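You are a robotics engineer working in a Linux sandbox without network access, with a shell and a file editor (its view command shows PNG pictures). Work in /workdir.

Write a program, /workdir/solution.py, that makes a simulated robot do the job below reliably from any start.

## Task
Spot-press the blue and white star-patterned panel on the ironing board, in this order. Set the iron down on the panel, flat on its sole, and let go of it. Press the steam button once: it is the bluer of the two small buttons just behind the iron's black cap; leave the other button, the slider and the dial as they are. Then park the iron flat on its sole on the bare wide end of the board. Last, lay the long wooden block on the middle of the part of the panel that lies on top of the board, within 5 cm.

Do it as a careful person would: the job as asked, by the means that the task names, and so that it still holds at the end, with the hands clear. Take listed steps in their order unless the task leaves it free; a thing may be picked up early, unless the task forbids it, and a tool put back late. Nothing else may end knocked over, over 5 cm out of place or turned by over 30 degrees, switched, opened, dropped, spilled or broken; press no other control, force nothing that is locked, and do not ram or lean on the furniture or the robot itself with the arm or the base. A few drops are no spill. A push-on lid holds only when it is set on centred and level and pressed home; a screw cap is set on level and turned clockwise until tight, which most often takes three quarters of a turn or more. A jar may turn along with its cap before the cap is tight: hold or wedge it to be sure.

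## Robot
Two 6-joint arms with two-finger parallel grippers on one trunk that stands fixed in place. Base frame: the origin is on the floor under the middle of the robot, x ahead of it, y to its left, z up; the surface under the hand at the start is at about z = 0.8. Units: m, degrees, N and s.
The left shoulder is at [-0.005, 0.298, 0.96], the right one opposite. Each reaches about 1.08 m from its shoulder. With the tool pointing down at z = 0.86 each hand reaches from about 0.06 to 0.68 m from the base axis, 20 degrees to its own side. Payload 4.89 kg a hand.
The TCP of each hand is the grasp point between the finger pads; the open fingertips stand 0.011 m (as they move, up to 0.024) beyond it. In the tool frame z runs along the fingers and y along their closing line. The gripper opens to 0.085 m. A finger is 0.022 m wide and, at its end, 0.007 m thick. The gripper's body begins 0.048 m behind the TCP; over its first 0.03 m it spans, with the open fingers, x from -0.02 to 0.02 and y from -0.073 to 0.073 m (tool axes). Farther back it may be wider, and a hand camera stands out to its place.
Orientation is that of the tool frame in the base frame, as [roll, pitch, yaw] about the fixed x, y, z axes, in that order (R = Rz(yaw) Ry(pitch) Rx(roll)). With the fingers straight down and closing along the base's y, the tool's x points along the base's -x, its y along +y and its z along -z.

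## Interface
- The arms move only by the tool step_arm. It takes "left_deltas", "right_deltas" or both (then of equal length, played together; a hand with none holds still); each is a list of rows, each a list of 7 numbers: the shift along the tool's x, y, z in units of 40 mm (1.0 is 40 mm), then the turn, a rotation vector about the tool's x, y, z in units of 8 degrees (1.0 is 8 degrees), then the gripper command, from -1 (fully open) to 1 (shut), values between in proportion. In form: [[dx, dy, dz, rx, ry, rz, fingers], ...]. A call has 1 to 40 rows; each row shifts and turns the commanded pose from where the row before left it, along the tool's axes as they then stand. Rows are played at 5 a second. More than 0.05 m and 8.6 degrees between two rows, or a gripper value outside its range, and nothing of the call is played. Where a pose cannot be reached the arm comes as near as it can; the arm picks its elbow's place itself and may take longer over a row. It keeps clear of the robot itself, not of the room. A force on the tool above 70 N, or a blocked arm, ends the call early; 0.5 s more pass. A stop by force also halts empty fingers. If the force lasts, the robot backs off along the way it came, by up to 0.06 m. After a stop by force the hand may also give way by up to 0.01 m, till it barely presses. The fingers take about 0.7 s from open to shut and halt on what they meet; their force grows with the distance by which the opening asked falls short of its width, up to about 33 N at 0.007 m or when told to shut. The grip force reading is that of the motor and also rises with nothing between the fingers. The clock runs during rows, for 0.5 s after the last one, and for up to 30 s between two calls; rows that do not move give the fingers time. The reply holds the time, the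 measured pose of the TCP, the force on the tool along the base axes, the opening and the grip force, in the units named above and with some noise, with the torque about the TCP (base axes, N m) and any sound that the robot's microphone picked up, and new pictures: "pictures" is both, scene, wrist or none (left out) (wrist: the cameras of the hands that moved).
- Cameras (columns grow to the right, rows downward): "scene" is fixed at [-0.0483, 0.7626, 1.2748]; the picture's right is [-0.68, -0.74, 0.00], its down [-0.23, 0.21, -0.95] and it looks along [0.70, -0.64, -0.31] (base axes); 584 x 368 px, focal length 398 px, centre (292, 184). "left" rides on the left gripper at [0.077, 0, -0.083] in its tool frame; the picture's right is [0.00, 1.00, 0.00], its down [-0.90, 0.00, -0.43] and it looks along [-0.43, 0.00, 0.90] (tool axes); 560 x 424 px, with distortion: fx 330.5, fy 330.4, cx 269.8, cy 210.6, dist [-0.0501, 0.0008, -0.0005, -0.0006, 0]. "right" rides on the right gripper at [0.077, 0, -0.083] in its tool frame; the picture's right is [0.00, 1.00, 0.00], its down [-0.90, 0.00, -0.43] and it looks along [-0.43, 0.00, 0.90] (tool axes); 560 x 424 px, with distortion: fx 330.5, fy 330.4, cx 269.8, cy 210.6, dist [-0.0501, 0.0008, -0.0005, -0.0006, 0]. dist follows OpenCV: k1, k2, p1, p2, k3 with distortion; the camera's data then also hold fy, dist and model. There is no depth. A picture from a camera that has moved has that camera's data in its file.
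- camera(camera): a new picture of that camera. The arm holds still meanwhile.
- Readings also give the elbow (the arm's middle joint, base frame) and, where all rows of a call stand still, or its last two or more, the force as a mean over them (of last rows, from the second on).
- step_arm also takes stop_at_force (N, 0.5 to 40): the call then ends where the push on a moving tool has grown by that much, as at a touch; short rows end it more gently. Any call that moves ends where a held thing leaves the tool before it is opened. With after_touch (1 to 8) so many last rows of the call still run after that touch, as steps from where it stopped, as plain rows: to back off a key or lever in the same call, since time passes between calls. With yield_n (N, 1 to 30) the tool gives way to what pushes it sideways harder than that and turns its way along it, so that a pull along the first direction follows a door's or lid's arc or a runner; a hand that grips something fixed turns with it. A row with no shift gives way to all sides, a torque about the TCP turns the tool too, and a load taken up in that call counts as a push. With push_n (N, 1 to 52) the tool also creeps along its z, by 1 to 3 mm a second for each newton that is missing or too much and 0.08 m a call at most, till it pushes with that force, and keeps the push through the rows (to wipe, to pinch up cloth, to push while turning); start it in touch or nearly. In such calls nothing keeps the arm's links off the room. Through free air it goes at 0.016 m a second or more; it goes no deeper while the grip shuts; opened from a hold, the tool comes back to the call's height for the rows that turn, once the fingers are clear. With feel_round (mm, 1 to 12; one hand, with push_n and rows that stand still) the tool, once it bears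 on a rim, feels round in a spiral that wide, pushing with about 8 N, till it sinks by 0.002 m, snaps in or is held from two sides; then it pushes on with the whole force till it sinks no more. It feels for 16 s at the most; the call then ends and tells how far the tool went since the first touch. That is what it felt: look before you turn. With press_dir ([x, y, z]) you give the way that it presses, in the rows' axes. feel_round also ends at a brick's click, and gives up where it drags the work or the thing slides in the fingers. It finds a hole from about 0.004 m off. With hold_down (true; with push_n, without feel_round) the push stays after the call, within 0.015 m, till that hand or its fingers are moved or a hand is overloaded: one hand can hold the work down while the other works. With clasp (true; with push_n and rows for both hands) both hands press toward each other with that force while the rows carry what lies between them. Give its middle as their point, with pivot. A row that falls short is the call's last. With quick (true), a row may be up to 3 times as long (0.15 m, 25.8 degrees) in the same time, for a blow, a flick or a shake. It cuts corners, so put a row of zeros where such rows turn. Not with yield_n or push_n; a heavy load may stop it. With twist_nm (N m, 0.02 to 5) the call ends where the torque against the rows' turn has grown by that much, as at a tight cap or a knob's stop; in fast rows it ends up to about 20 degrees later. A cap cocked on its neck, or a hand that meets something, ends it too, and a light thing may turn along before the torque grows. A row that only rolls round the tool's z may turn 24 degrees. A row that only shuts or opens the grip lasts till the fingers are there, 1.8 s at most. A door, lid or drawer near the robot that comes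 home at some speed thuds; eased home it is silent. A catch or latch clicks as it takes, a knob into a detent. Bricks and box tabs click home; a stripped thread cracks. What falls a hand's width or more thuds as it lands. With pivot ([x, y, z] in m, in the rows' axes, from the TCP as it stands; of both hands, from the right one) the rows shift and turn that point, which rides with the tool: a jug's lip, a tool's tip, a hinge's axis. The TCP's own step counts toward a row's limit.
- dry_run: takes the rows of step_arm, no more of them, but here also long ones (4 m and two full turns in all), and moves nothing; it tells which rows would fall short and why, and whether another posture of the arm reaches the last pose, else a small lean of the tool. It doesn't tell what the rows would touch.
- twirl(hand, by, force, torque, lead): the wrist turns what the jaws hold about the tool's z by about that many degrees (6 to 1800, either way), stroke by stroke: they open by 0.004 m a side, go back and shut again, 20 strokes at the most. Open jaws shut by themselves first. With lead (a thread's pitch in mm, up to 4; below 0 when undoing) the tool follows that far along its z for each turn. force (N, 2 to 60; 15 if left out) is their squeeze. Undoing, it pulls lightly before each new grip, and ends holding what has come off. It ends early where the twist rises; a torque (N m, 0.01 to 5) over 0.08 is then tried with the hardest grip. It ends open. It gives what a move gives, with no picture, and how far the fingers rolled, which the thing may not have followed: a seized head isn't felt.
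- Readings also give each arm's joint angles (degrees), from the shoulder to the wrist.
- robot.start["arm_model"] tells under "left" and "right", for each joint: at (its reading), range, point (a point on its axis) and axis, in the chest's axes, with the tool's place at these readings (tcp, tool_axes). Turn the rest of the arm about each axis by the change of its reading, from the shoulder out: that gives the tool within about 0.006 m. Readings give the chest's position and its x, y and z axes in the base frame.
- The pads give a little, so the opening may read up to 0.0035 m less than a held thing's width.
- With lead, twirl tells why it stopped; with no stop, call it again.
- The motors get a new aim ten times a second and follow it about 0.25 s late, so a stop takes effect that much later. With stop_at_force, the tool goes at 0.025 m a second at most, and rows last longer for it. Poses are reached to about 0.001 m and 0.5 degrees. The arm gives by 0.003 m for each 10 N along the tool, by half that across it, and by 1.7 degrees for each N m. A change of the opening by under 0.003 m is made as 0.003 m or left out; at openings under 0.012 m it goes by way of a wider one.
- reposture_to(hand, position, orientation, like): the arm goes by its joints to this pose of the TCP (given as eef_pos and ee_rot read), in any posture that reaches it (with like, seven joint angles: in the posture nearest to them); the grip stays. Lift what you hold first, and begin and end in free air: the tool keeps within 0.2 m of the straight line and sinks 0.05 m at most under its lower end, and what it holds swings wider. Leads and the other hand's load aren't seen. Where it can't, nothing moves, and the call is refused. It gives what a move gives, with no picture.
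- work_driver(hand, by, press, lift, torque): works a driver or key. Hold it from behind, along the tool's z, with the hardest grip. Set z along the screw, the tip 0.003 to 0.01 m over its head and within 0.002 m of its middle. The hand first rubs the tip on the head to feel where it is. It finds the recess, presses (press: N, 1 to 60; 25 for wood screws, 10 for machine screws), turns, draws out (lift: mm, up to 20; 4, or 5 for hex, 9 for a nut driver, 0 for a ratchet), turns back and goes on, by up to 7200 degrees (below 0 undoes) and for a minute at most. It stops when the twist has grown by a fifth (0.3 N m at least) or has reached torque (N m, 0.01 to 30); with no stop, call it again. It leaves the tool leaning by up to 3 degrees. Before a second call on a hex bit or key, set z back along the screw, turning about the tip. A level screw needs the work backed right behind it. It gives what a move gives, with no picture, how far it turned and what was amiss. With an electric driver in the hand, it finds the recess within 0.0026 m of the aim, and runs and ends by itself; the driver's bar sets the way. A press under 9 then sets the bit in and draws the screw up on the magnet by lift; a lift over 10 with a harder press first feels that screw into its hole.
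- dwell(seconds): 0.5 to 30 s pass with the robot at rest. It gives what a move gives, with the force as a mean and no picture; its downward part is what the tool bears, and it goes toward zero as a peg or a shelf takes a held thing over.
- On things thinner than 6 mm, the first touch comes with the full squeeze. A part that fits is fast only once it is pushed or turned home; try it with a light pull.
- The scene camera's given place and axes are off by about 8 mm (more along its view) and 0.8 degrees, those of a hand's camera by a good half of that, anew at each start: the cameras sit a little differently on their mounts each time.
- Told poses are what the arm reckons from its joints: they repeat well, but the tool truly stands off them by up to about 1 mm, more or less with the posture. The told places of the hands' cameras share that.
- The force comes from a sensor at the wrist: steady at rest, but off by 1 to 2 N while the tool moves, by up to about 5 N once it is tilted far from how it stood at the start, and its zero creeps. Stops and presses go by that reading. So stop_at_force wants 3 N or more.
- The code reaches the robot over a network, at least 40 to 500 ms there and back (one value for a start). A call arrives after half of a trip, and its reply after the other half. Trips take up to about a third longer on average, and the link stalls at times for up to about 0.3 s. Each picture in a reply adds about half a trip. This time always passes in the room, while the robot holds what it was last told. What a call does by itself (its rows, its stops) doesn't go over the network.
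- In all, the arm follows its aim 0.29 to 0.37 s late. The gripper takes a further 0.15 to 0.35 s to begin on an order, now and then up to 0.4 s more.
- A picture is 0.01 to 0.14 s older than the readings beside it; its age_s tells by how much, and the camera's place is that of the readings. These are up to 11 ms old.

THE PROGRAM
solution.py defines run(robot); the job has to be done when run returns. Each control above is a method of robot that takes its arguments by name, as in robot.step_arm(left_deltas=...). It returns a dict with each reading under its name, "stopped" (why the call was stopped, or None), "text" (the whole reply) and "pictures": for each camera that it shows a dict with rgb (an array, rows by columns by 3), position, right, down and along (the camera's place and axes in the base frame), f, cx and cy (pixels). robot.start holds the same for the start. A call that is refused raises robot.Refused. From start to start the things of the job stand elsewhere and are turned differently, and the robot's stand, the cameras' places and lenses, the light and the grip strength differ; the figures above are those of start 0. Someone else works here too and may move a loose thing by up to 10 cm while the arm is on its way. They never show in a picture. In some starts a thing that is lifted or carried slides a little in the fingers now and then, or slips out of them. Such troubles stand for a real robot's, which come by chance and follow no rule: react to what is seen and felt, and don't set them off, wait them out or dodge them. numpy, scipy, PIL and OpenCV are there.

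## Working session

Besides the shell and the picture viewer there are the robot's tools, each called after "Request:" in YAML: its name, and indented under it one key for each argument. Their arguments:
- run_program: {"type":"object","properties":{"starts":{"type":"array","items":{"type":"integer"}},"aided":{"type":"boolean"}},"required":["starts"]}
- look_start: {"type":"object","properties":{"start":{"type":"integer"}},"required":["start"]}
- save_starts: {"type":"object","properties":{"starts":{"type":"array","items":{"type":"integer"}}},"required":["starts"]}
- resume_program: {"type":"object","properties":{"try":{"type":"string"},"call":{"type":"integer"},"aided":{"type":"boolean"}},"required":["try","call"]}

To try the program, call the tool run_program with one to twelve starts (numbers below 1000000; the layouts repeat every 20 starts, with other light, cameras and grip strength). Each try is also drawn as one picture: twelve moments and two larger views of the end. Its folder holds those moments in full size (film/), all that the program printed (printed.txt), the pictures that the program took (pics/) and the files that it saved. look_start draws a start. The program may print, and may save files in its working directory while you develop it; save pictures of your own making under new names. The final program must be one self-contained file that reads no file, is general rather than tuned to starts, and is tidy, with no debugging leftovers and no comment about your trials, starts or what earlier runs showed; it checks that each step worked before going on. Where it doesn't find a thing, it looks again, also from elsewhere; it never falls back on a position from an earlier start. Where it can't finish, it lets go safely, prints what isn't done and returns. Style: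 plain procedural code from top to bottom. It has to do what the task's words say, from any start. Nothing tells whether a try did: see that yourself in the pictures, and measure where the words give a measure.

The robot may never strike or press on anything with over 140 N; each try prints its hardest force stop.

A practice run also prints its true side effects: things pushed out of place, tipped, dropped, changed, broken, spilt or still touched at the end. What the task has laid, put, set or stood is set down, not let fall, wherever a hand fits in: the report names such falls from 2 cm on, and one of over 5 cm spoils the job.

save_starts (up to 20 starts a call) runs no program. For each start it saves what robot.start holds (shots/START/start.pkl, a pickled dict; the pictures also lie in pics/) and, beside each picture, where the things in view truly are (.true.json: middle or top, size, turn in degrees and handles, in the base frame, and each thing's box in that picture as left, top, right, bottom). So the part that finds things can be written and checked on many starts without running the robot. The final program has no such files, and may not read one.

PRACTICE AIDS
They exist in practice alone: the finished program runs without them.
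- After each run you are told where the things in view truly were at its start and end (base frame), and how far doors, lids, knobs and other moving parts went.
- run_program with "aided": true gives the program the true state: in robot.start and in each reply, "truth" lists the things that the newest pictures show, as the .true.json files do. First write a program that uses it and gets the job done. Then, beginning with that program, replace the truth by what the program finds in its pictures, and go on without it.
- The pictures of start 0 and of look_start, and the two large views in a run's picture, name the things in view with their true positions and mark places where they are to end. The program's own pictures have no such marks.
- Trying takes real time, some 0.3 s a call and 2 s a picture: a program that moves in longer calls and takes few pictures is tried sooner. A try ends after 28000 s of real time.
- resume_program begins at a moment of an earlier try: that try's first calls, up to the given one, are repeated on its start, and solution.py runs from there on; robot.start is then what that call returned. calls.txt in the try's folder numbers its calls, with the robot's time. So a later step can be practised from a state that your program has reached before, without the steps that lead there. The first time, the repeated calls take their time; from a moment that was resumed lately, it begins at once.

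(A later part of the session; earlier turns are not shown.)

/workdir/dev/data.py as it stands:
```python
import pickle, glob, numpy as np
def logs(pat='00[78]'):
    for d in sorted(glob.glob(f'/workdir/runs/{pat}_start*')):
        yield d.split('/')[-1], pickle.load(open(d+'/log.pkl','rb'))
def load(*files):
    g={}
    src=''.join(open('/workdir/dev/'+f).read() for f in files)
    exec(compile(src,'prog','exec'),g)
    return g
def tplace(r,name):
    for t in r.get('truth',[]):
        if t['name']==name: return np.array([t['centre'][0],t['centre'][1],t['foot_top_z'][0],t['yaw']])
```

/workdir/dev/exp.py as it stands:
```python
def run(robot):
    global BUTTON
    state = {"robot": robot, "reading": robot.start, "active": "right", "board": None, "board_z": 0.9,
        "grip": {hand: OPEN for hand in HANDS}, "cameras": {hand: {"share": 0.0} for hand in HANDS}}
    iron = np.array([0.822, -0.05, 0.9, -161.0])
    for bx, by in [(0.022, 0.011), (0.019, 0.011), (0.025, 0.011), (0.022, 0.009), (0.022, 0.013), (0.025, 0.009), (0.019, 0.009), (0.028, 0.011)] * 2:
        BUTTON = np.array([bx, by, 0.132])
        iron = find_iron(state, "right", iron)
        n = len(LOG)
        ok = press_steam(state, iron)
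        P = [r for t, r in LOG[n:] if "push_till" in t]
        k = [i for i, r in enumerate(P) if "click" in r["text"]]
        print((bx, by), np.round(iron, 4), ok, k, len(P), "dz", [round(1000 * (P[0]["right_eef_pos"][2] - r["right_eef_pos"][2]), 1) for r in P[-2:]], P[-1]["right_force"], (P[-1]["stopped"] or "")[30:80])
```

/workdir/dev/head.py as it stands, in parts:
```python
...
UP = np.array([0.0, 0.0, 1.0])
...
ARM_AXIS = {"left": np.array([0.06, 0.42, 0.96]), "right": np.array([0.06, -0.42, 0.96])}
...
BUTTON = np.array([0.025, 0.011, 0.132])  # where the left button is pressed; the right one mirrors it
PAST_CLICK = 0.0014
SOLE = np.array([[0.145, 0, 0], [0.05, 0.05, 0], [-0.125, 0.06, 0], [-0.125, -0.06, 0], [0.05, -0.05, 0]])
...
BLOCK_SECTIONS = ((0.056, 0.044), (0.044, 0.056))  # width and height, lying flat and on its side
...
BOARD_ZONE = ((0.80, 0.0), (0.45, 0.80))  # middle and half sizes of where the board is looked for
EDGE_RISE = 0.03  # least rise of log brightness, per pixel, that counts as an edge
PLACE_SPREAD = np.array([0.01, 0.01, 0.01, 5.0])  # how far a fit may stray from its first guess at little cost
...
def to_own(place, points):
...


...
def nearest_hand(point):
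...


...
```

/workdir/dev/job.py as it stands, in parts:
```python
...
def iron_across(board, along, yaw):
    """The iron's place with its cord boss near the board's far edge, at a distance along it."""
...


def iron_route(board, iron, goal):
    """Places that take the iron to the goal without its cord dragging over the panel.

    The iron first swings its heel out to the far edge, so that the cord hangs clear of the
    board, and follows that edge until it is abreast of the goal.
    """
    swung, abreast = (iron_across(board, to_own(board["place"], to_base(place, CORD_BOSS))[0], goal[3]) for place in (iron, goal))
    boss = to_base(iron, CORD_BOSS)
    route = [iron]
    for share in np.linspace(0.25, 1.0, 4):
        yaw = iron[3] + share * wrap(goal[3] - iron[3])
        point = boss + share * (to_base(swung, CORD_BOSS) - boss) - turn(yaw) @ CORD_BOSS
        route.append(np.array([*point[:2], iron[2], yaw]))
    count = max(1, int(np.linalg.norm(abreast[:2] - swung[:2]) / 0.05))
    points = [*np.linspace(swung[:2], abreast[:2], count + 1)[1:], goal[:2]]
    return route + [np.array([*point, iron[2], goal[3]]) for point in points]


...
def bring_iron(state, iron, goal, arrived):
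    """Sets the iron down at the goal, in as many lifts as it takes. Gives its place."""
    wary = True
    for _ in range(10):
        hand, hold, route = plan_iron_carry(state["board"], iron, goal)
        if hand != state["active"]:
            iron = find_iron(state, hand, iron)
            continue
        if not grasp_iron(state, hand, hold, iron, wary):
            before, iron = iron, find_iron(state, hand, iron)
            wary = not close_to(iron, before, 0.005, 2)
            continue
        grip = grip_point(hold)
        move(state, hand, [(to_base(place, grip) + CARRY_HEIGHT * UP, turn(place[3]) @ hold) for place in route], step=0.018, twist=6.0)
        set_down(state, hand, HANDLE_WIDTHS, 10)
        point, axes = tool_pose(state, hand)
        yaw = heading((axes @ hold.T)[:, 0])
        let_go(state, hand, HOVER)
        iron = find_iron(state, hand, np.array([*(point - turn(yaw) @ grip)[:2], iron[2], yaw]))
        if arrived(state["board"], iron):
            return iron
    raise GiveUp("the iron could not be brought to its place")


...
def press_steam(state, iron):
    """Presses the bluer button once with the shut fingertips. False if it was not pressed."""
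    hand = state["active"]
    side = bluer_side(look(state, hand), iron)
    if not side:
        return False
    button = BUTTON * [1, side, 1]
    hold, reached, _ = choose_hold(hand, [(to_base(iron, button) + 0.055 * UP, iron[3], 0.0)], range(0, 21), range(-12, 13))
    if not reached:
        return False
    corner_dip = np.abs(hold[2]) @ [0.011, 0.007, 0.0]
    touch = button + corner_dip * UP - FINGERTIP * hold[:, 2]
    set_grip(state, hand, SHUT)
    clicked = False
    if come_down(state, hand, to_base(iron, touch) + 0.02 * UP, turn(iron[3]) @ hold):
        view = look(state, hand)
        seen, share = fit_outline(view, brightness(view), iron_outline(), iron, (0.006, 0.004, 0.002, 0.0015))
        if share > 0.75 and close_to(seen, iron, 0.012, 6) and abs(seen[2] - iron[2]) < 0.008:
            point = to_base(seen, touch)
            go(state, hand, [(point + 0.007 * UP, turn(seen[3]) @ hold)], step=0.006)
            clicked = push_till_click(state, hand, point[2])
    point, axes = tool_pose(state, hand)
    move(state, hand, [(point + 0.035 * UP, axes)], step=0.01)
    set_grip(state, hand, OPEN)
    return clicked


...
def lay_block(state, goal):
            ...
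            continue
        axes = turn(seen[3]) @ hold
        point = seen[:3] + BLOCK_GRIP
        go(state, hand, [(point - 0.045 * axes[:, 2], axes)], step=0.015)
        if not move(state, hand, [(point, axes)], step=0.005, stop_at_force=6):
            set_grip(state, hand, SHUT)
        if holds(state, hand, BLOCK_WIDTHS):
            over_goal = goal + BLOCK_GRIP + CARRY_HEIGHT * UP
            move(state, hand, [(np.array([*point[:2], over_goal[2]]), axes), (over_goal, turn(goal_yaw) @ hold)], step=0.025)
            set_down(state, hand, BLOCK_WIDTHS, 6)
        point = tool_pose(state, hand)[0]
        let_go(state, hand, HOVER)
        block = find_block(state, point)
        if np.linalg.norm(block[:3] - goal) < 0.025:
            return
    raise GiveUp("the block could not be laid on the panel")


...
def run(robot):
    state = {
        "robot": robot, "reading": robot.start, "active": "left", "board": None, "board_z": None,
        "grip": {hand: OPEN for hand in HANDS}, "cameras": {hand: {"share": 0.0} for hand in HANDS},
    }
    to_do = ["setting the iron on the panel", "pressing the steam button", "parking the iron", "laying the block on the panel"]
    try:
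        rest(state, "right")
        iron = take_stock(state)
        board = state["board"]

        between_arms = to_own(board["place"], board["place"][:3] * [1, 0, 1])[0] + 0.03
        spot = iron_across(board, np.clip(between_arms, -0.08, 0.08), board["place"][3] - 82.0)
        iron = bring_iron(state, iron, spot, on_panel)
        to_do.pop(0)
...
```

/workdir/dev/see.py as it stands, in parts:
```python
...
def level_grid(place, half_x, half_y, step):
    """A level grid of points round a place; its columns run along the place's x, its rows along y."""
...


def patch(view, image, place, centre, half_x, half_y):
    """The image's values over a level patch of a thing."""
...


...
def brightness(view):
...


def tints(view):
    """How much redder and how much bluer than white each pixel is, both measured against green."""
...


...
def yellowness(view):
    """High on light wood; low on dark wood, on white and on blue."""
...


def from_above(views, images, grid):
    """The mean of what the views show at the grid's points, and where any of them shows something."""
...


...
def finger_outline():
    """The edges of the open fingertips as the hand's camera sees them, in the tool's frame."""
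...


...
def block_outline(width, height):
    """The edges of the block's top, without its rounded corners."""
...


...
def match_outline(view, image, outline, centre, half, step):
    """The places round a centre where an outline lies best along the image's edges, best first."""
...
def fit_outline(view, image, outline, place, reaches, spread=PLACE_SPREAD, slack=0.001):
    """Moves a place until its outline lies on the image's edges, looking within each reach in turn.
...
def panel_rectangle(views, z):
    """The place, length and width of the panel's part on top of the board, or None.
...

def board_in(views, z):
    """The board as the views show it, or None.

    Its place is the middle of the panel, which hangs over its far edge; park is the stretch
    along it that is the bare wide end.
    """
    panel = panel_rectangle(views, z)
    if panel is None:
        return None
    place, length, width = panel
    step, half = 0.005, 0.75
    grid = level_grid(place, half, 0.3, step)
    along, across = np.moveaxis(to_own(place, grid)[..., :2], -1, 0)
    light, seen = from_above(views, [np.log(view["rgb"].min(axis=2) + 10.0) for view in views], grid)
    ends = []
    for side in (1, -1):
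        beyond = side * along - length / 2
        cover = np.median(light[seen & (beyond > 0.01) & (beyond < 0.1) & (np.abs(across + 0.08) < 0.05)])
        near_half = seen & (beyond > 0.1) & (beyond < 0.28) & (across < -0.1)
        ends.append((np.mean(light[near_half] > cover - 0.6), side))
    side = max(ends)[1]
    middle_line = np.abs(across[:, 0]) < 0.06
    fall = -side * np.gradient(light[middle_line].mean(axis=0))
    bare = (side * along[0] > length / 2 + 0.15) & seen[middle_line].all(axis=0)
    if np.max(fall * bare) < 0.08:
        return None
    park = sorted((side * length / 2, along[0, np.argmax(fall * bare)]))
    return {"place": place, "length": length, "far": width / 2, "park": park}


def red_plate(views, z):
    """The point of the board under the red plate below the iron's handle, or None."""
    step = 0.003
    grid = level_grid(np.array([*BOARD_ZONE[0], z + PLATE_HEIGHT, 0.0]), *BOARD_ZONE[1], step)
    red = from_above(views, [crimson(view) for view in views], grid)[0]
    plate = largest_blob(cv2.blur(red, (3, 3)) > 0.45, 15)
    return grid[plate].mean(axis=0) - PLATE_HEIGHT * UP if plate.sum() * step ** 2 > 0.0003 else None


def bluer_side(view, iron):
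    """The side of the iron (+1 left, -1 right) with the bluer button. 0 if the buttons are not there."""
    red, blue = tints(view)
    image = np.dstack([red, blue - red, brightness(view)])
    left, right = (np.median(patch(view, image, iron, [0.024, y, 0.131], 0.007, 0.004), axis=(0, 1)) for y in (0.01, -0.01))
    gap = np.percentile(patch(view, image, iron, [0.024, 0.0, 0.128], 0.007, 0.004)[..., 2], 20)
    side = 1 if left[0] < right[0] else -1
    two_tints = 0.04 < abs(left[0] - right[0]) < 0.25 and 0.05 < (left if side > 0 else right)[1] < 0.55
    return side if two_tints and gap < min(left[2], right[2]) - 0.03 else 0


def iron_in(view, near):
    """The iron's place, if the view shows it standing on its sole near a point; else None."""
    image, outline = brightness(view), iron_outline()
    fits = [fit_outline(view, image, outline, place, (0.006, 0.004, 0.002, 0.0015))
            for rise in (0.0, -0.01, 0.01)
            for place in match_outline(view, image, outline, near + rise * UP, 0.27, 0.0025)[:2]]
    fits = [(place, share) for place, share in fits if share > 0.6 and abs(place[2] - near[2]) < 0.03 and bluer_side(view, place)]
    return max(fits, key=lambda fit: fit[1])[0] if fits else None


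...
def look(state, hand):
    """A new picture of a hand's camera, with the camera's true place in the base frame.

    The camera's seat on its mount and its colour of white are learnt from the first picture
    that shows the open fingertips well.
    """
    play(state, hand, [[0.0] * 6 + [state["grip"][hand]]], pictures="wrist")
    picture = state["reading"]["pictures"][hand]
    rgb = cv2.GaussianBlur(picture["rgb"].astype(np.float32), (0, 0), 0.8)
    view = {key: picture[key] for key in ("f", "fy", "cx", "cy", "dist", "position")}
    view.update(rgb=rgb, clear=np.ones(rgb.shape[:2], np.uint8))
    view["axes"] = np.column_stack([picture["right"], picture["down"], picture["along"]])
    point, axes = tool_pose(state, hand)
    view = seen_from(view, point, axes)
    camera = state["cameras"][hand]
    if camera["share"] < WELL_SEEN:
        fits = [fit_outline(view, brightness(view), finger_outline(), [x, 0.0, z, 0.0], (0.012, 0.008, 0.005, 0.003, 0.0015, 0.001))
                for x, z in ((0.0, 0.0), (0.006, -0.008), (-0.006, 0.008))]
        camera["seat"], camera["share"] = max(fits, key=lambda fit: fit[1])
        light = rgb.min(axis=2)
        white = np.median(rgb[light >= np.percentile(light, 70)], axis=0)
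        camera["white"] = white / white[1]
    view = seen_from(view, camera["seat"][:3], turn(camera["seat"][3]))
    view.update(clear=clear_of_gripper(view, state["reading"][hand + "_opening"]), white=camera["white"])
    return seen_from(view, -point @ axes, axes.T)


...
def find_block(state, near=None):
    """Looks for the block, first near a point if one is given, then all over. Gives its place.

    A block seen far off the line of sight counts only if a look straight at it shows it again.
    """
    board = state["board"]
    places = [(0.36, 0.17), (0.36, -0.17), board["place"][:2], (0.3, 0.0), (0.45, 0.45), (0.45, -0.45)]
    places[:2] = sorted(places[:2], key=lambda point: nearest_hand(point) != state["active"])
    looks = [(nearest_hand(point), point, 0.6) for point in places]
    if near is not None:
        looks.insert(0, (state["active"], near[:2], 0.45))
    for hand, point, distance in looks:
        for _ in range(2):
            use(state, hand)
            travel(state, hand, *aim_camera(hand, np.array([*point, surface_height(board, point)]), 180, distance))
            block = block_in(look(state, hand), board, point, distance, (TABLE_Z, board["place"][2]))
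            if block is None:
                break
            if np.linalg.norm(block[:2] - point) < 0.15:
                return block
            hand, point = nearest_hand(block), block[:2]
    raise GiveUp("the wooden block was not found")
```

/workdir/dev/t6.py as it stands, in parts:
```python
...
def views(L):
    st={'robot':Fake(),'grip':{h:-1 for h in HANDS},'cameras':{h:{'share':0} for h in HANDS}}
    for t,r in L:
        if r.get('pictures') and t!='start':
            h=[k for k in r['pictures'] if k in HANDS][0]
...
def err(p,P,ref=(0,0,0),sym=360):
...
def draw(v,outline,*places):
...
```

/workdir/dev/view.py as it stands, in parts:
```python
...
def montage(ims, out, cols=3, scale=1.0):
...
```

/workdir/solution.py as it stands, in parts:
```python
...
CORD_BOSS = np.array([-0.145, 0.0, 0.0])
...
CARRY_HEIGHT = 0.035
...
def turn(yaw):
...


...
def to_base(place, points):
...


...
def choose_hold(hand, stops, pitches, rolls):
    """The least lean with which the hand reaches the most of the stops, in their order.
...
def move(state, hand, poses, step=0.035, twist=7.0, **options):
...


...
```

View /workdir/dev/m.png

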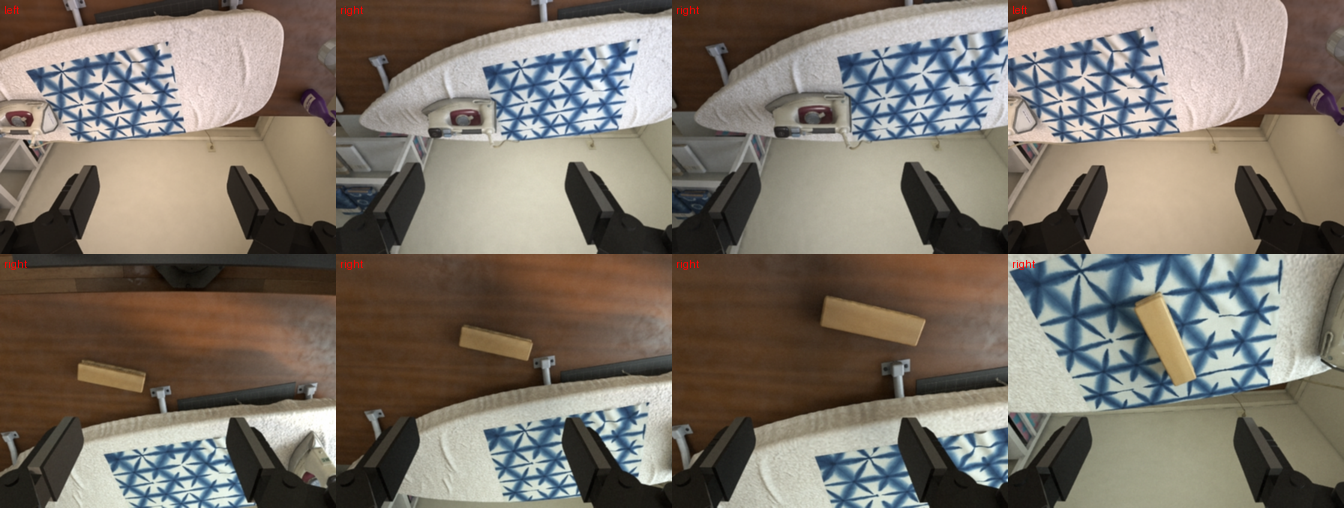

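```bash
cd /workdir/dev; cat > t10.py <<'E'
from t6 import *
import pickle
ims=[]
L=pickle.load(open('../runs/015_start50/log.pkl','rb'))
V=[v for t,h,v,r,st in views(L) if 'take_stock>survey' in t][:2]
place,length,width=panel_rectangle(V,0.898); print(place,length,width)
grid = level_grid(place, 0.75, 0.3, 0.005)
along, across = np.moveaxis(to_own(place, grid)[..., :2], -1, 0)
light, seen = from_above(V, [np.log(view["rgb"].min(axis=2) + 10.0) for view in V], grid)
for side in (1, -1):
    beyond = side * along - length / 2
    cover = np.median(light[seen & (beyond > 0.01) & (beyond < 0.1) & (np.abs(across + 0.08) < 0.05)])
    near_half = seen & (beyond > 0.1) & (beyond < 0.28) & (across < -0.1)
    print(side,cover,np.mean(light[near_half] > cover - 0.6))
ml = np.abs(across[:, 0]) < 0.06
print(np.round(np.gradient(light[ml].mean(axis=0))[20:45],2), seen[ml].all(axis=0)[20:45])
im=np.clip((light-3)*90,0,255).astype(np.uint8); ims.append(('light',cv2.resize(np.dstack([im]*3),None,fx=2,fy=2)))
L=pickle.load(open('../runs/015_start47/log.pkl','rb'))
for t,h,v,r,st in views(L):
    if t.endswith('lay_block>look>play'):
        image, blue = yellowness(v), tints(v)[1]
        P=np.array([0.47,-0.318,0.8,-103]); print(r[h+'_eef_pos'])
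        for w,hh in BLOCK_SECTIONS:
            o=block_outline(w,hh)
            for p0 in match_outline(v,image,o,np.array([*r[h+'_eef_pos'][:2],0.8]),0.24,0.004)[:4]:
                p,s=fit_outline(v,image,o,p0,(0.01,0.007,0.005),np.array([0.01,0.01,0.005,5]),0.004)
                print(w,err(p0,P,sym=180).round(1),err(p,P,sym=180).round(1),round(s,2),np.median(patch(v,blue,p,hh*UP,0.07,0.015)))
        ims.append((h,draw(v,block_outline(*BLOCK_SECTIONS[0]),P)))
montage(ims[:8],'m.png',3,0.75)
E
python t10.py
```

```text
[ 8.63023758e-01  2.33305395e-02  8.98000000e-01 -7.81785049e+01] 0.4906700551509857 0.3950672447681427
1 5.0532475 0.8159722222222222
-1 5.431319 0.7913851351351351
[ 0.   -0.   -0.01 -0.02 -0.02 -0.01 -0.   -0.   -0.    0.02  0.45  0.57
  0.13 -0.02 -0.01 -0.   -0.    0.01  0.02  0.01  0.01  0.01 -0.   -0.
 -0.  ] [ True  True  True  True  True  True  True  True  True  True  True  True
  True  True  True  True  True  True  True  True  True  True  True  True
  True]
[0.4724, -0.3176, 0.8968]
0.056 [-69.  -58.6   0.    1. ] [-62.8 -53.2  11.2   4. ] 0.97 -0.1350013
0.056 [-69.  -58.6   0.    1. ] [-62.8 -53.2  11.2   4. ] 0.97 -0.1350013
0.056 [-69.  -58.6   0.    4. ] [-62.7 -53.3  11.3   4. ] 0.97 -0.13490161
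0.056 [-69.  -58.6   0.    4. ] [-62.7 -53.3  11.3   4. ] 0.97 -0.13490161
0.044 [-63. -49.   0.  -2.] [-48.5 -41.4  25.2   2.5] 0.92 -0.11030021
0.044 [-63. -49.   0.  -2.] [-48.5 -41.4  25.2   2.5] 0.92 -0.11030021
0.044 [-54.3 -51.1   0.    1. ] [-48.4 -41.8  25.2   2.9] 0.92 -0.11187565
0.044 [-54.3 -51.1   0.    1. ] [-48.4 -41.8  25.2   2.9] 0.92 -0.11187565
[0.425, -0.2391, 0.8963]
0.056 [-67.7 -57.7   0.    1. ] [-69.2 -58.7  -2.5   1.6] 1.0 -0.23321237
0.056 [-67.7 -57.7   0.    1. ] [-69.2 -58.7  -2.5   1.6] 1.0 -0.23321237
0.056 [-67.7 -57.7   0.    4. ] [-69.3 -58.7  -2.5   1.6] 1.0 -0.23316945
0.056 [-67.7 -57.7   0.    4. ] [-69.3 -58.7  -2.5   1.6] 1.0 -0.23316945
0.044 [-55.1 -58.9   0.    1. ] [-30.6 -59.   14.9   1.6] 1.0 -0.28537625
0.044 [-55.1 -58.9   0.    1. ] [-30.6 -59.   14.9   1.6] 1.0 -0.28537625
0.044 [-51.2 -58.    0.   -2. ] [-30.6 -59.   14.9   1.6] 1.0 -0.28513548
0.044 [-51.2 -58.    0.   -2. ] [-30.6 -59.   14.9   1.6] 1.0 -0.28513548
```

View /workdir/dev/m.png

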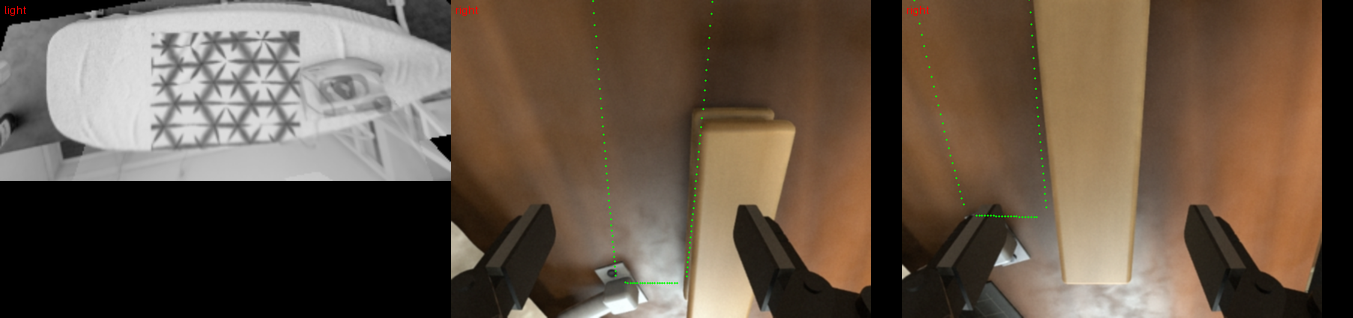

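```bash
cd /workdir/dev; python - <<'E'
s=open('see.py').read()
a=s.index('def board_in('); b=s.index('def red_plate(')
s=s[:a]+'''def board_in(views, z):
    """The board as the views show it, or None.

    Its place is the middle of the panel, which hangs over its far edge; park is the stretch
    along it that is the bare wide end. That end is told from the pointed one by its broad edge.
    """
    panel = panel_rectangle(views, z)
    if panel is None:
        return None
    place, length, width = panel
    grid = level_grid(place, 0.75, 0.12, 0.005)
    along = to_own(place, grid[0])[:, 0]
    light, seen = from_above(views, [np.log(view["rgb"].min(axis=2) + 10.0) for view in views], grid)
    beyond_panel = np.abs(along) > length / 2 + 0.15
    fall = -np.sign(along) * np.gradient(light, axis=1) * beyond_panel * cv2.erode(seen.astype(np.uint8), np.ones((1, 3)))
    breadth = np.percentile(cv2.dilate(fall, np.ones((1, 7))), 25, axis=0)
    side = np.sign(along[np.argmax(breadth)])
    print("breadth", breadth[along * side > 0].max().round(2), breadth[along * side < 0].max().round(2))
    if breadth.max() < max(0.08, 1.5 * breadth[along * side < 0].max()):
        return None
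    end = along[np.argmax(np.median(fall, axis=0) * (breadth > breadth.max() / 2))]
    return {"place": place, "length": length, "far": width / 2, "park": sorted((side * length / 2, end))}


'''+s[b:]
open('see.py','w').write(s)
E
cat > t13.py <<'E'
from t6 import *
import pickle,os
if not os.path.exists('surveys.pkl') or len(sys.argv)>1:
    out=[]
    for n,L in logs('0[0-9][0-9]' if len(sys.argv)<2 else sys.argv[1]):
        V=[]
        for t,h,v,r,st in views(L):
            if t=='survey' or 'survey>overview' in t:
                V.append({k:(x.astype(np.uint8) if k=='rgb' else x) for k,x in v.items()})
                if len(V)==2: out.append((n,'take_stock' in t or t=='survey',V)); V=[]
    pickle.dump(out,open('surveys.pkl','wb'))
for n,first,V in pickle.load(open('surveys.pkl','rb')):
    for v in V: v['rgb']=v['rgb'].astype(np.float32)
    print(n,int(first),end=' ')
    b=board_in(V,0.902)
    print('     ',None if b is None else np.round(b['park'],3))
E
sed -i "s/yield d.split('\/')\[-1\], pickle.load(open(d+'\/log.pkl','rb'))/if os.path.exists(d+'\/log.pkl'): yield d.split('\/')[-1], pickle.load(open(d+'\/log.pkl','rb'))/; s/^import pickle, glob/import os, pickle, glob/" data.py
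python t13.py '0[01][14578]' | paste - - | grep -v "^004\|^005" | awk '{$1=substr($1,5); print}' | paste - -
```

```text
Traceback (most recent call last):
  File "/workdir/dev/t13.py", line 7, in <module>
    for t,h,v,r,st in views(L):
                      ~~~~~^^^
  File "/workdir/dev/t6.py", line 10, in views
    h=[k for k in r['pictures'] if k in HANDS][0]
      ~~~~~~~~~~~~~~~~~~~~~~~~~~~~~~~~~~~~~~~~^^^
IndexError: list index out of range
```

```bash
cd /workdir/dev; sed -i "s/if r.get('pictures') and t!='start':/if set(r.get('pictures') or ())\&set(HANDS) and t!='start':/" t6.py
python t13.py '0[01][14578]' | paste - - | grep -v "^004\|^005\|^001" | awk '{$1=substr($1,5); print}' | paste - -
```

```text
start0 1 breadth 0.6 0.05 [-0.595 -0.249]	start1 1 breadth 0.49 0.04 [-0.585 -0.249]
start15 1 breadth 0.53 0.05 [-0.595 -0.244]	start3 1 breadth 0.51 0.04 [-0.595 -0.247]
start7 1 breadth 0.5 0.04 [-0.595 -0.246]	start9 1 breadth 0.52 0.02 [-0.59 -0.246]
start22 1 breadth 0.52 0.05 [-0.59 -0.249]	start24 1 breadth 0.43 0.04 [-0.59 -0.247]
start25 1 breadth 0.44 0.04 [-0.595 -0.25 ]	start26 1 breadth 0.6 0.04 [-0.595 -0.247]
start28 1 breadth 0.52 0.03 [-0.595 -0.245]	start30 1 breadth 0.39 0.05 [-0.585 -0.249]
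start31 1 breadth 0.49 0.03 [-0.595 -0.246]	start32 1 breadth 0.52 0.03 [-0.595 -0.245]
start33 1 breadth 0.49 0.07 [-0.59 -0.246]	start34 1 breadth 0.58 0.04 [-0.59 -0.249]
start36 1 breadth 0.54 0.05 [-0.59 -0.247]	start37 1 breadth 0.36 0.04 [-0.595 -0.253]
start40 1 breadth 0.46 0.05 [-0.595 -0.249]	start40 0 breadth 0.47 0.05 [-0.595 -0.247]
start41 1 breadth 0.55 0.02 [-0.59 -0.247]	start41 0 breadth 0.55 0.02 [-0.59 -0.246]
start42 1 breadth 0.53 0.06 [-0.59 -0.248]	start42 0 breadth 0.54 0.06 [-0.59 -0.247]
start43 1 breadth 0.4 0.04 [-0.6 -0.248]	start43 0 breadth 0.38 0.04 [-0.6 -0.248]
start1 1 breadth 0.48 0.04 [-0.585 -0.251]	start19 1 breadth 0.52 0.05 [-0.595 -0.244]
start2 1 breadth 0.59 0.03 [-0.59 -0.244]	start8 1 breadth 0.42 0.04 [-0.59 -0.248]
start44 1 breadth 0.43 0.03 [-0.59 -0.247]	start44 0 breadth 0.43 0.03 [-0.59 -0.247]
start45 1 breadth 0.56 0.03 [-0.585 -0.25 ]	start45 0 breadth 0.58 0.03 [-0.585 -0.253]
start46 1 breadth 0.56 0.05 [-0.59 -0.249]	start46 0 breadth 0.57 0.05 [-0.59 -0.248]
start47 1 breadth 0.59 0.04 [-0.595 -0.246]	start47 0 breadth 0.6 0.04 [-0.595 -0.247]
start48 1 breadth 0.61 0.03 [-0.595 -0.247]	start48 0 breadth 0.6 0.03 [-0.595 -0.245]
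start49 1 breadth 0.45 0.03 [-0.595 -0.25 ]	start49 0 breadth 0.45 0.03 [-0.6 -0.249]
start50 1 breadth 0.56 0.04 [-0.595 -0.246]	start50 1 breadth 0.56 0.04 [-0.595 -0.25 ]
start50 0 breadth 0.56 0.04 [-0.595 -0.245]	start51 1 breadth 0.38 0.03 [-0.59 -0.248]
start51 0 breadth 0.38 0.03 [-0.595 -0.246]	start52 1 breadth 0.54 0.03 [-0.595 -0.246]
start52 0 breadth 0.55 0.03 [-0.595 -0.247]	start53 1 breadth 0.51 0.07 [-0.59 -0.249]
start53 0 breadth 0.52 0.06 [-0.595 -0.246]	start54 1 breadth 0.5 0.05 [-0.59 -0.247]
start54 0 breadth 0.51 0.04 [-0.59 -0.247]	start55 1 breadth 0.53 0.04 [-0.595 -0.251]
start55 0 breadth 0.53 0.04 [-0.6 -0.252]	
```

```bash
cd /workdir/dev; python - <<'E'
s=open('see.py').read()
s=s.replace('''    side = np.sign(along[np.argmax(breadth)])
    print("breadth", breadth[along * side > 0].max().round(2), breadth[along * side < 0].max().round(2))
    if breadth.max() < max(0.08, 1.5 * breadth[along * side < 0].max()):
        return None
    end = along[np.argmax(np.median(fall, axis=0) * (breadth > breadth.max() / 2))]
    return {"place": place, "length": length, "far": width / 2, "park": sorted((side * length / 2, end))}
''','''    if breadth.max() < 0.15:
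        return None
    end = along[np.argmax(np.median(fall, axis=0) * (breadth > breadth.max() / 2))]
    return {"place": place, "length": length, "far": width / 2, "park": (np.copysign(length / 2, end), end)}
''')
s=s.replace('''    places = [(0.36, 0.17), (0.36, -0.17), board["place"][:2], (0.3, 0.0), (0.45, 0.45), (0.45, -0.45)]
    places[:2] = sorted(places[:2], key=lambda point: nearest_hand(point) != state["active"])
    looks = [(nearest_hand(point), point, 0.6) for point in places]
''','''    side = np.sign(ARM_AXIS[state["active"]][1])
    aims = [np.array([x, side * y]) for x, y in TABLE_AIMS]
    aims.insert(2, board["place"][:2])
    looks = [(nearest_hand(point), point, 0.6) for point in aims]
''')
open('see.py','w').write(s)
s=open('head.py').read()
s=s.replace('''EDGE_RISE =''','''TABLE_AIMS = ((0.36, 0.17), (0.36, -0.17), (0.3, 0.0), (0.45, 0.45), (0.45, -0.45))  # views that cover the table
EDGE_RISE =''')
s=s.replace("PAST_CLICK = 0.0014","PAST_CLICK = 0.0014  # how much deeper the button is pushed once it has clicked")
open('head.py','w').write(s)
E
for f in head motion see job; do tail -c 200 $f.py | od -c | tail -2 | head -1; done
python - <<'E'
import re
parts=[open(f'/workdir/dev/{f}.py').read().strip('\n') for f in ('head','motion','see','job')]
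src='\n\n\n'.join(parts)+'\n'
open('/workdir/solution.py','w').write(src)
import ast
t=ast.parse(src)
names=[n.name for n in t.body if isinstance(n,(ast.FunctionDef,ast.ClassDef))]+[x.id for n in t.body if isinstance(n,ast.Assign) for tg in n.targets for x in ast.walk(tg) if isinstance(x,ast.Name)]
print([n for n in names if len(re.findall(r'\b'+n+r'\b',src))<2], len(src.splitlines()), max(map(len,src.splitlines())))
print([(i+1,len(l)) for i,l in enumerate(src.splitlines()) if len(l)>125])
E
cat > build.py <<'E'
import sys
parts=[open(f'/workdir/dev/{f}.py').read().strip('\n') for f in ['head','motion','see','job']+sys.argv[1:]]
open('/workdir/solution.py','w').write('\n\n\n'.join(parts)+'\n')
E
python -m pyflakes ../solution.py 2>&1 | head; grep -n "print\|open(" ../solution.py; python t13.py | awk '{print $3,$4,$5}' | sort | uniq -c | sort -rn | awk '{print $2,$3,$4}' | cut -c1-8 | sort | uniq -c
```

```text
0000300   s   t   ]   )   )  \n  \n  \n
0000300   .   0   1   5   )  \n  \n  \n
0000300   f   o   u   n   d   "   )  \n
0000300   l   e   }   )   .   "   )  \n
[] 898 136
[(518, 130), (563, 132), (648, 130), (712, 136), (867, 127)]
python3.13: No module named pyflakes
894:        print(f"Not done: {', '.join(to_do)} ({trouble}).")
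898:        print(f"The hand could not be taken back ({trouble}).")
      2 [-0.244 
      1 [-0.245 
      2 [-0.246 
      2 [-0.247 
      2 [-0.248 
      4 [-0.249 
      2 [-0.25 -
      2 [-0.251 
      1 [-0.252 
      2 [-0.253 
```

```bash
cd /workdir/dev; python - <<'E'
s=open('see.py').read()
s=s.replace('''    fits = [(place, share) for place, share in fits if share > 0.6 and abs(place[2] - near[2]) < 0.03 and bluer_side(view, place)]
''','''    fits = [(place, share) for place, share in fits
            if share > 0.6 and abs(place[2] - near[2]) < 0.03 and bluer_side(view, place)]
''')
s=s.replace('''        fits = [fit_outline(view, brightness(view), finger_outline(), [x, 0.0, z, 0.0], (0.012, 0.008, 0.005, 0.003, 0.0015, 0.001))
''','''        reaches = (0.012, 0.008, 0.005, 0.003, 0.0015, 0.001)
        fits = [fit_outline(view, brightness(view), finger_outline(), [x, 0.0, z, 0.0], reaches)
''')
s=s.replace('''    left, right = (np.median(patch(view, image, iron, [0.024, y, 0.131], 0.007, 0.004), axis=(0, 1)) for y in (0.01, -0.01))
''','''    left, right = (np.median(patch(view, image, iron, [0.024, y, 0.131], 0.007, 0.004), axis=(0, 1))
                   for y in (0.01, -0.01))
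''')
open('see.py','w').write(s)
s=open('job.py').read()
s=s.replace('''    swung, abreast = (iron_across(board, to_own(board["place"], to_base(place, CORD_BOSS))[0], goal[3]) for place in (iron, goal))
''','''    swung, abreast = (iron_across(board, to_own(board["place"], to_base(place, CORD_BOSS))[0], goal[3])
                      for place in (iron, goal))
''')
s=s.replace('''        move(state, hand, [(to_base(place, grip) + CARRY_HEIGHT * UP, turn(place[3]) @ hold) for place in route], step=0.018, twist=6.0)
''','''        poses = [(to_base(place, grip) + CARRY_HEIGHT * UP, turn(place[3]) @ hold) for place in route]
        move(state, hand, poses, step=0.018, twist=6.0)
''')
s=s.replace('''            move(state, hand, [(np.array([*point[:2], over_goal[2]]), axes), (over_goal, turn(goal_yaw) @ hold)], step=0.025)
''','''            lifted = np.array([*point[:2], over_goal[2]])
            move(state, hand, [(lifted, axes), (over_goal, turn(goal_yaw) @ hold)], step=0.025)
''')
s=s.replace('''    to_do = ["setting the iron on the panel", "pressing the steam button", "parking the iron", "laying the block on the panel"]
''','''    to_do = ["setting the iron on the panel", "pressing the steam button", "parking the iron", "laying the block"]
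''')
s=s.replace('''    hold, reached, _ = choose_hold(hand, [(to_base(iron, button) + 0.055 * UP, iron[3], 0.0)], range(0, 21), range(-12, 13))
''','''    over_button = to_base(iron, button) + 0.055 * UP
    hold, reached, _ = choose_hold(hand, [(over_button, iron[3], 0.0)], range(0, 21), range(-12, 13))
''')
open('job.py','w').write(s)
E
python build.py; python -m py_compile ../solution.py; awk 'length>122{print FILENAME": "FNR": "length}' ../solution.py; sed -n '/^def push_till_click/,/^def plan_block/p' ../solution.py
```

```text
def push_till_click(state, hand, top):
    """Pushes straight down in small steps on a button whose top the fingertips meet at a height of the TCP.

    Ends just past the click, short of the button's hard end. False if there was no click.
    """
    point, axes = tool_pose(state, hand)
    depth, bottom, clicked = point[2] - top + 0.003, top - 0.009, False
    for _ in range(45):
        count = int(np.ceil(depth / 0.0005))
        row = [*(-UP @ axes * depth / count / 0.04).tolist(), 0.0, 0.0, 0.0, SHUT]
        stopped = play(state, hand, [row] * count, stop_at_force=15)
        height = tool_pose(state, hand)[0][2]
        if not clicked and "click" in state["reading"]["text"]:
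            clicked, bottom = True, height - PAST_CLICK
        if stopped or height < bottom or state["reading"][hand + "_force"][2] > 25:
            break
        depth = 0.0008
    return clicked


def press_steam(state, iron):
    """Presses the bluer button once with the shut fingertips. False if it was not pressed."""
    hand = state["active"]
    side = bluer_side(look(state, hand), iron)
    if not side:
        return False
    button = BUTTON * [1, side, 1]
    over_button = to_base(iron, button) + 0.055 * UP
    hold, reached, _ = choose_hold(hand, [(over_button, iron[3], 0.0)], range(0, 21), range(-12, 13))
    if not reached:
        return False
    corner_dip = np.abs(hold[2]) @ [0.011, 0.007, 0.0]
    touch = button + corner_dip * UP - FINGERTIP * hold[:, 2]
    set_grip(state, hand, SHUT)
    clicked = False
    if come_down(state, hand, to_base(iron, touch) + 0.02 * UP, turn(iron[3]) @ hold):
        view = look(state, hand)
        seen, share = fit_outline(view, brightness(view), iron_outline(), iron, (0.006, 0.004, 0.002, 0.0015))
        if share > 0.75 and close_to(seen, iron, 0.012, 6) and abs(seen[2] - iron[2]) < 0.008:
            point = to_base(seen, touch)
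            go(state, hand, [(point + 0.007 * UP, turn(seen[3]) @ hold)], step=0.006)
            clicked = push_till_click(state, hand, point[2])
    point, axes = tool_pose(state, hand)
    move(state, hand, [(point + 0.035 * UP, axes)], step=0.01)
    set_grip(state, hand, OPEN)
    return clicked


# ---------------------------------------------------------------- the block

def plan_block_carry(block, goal):
```

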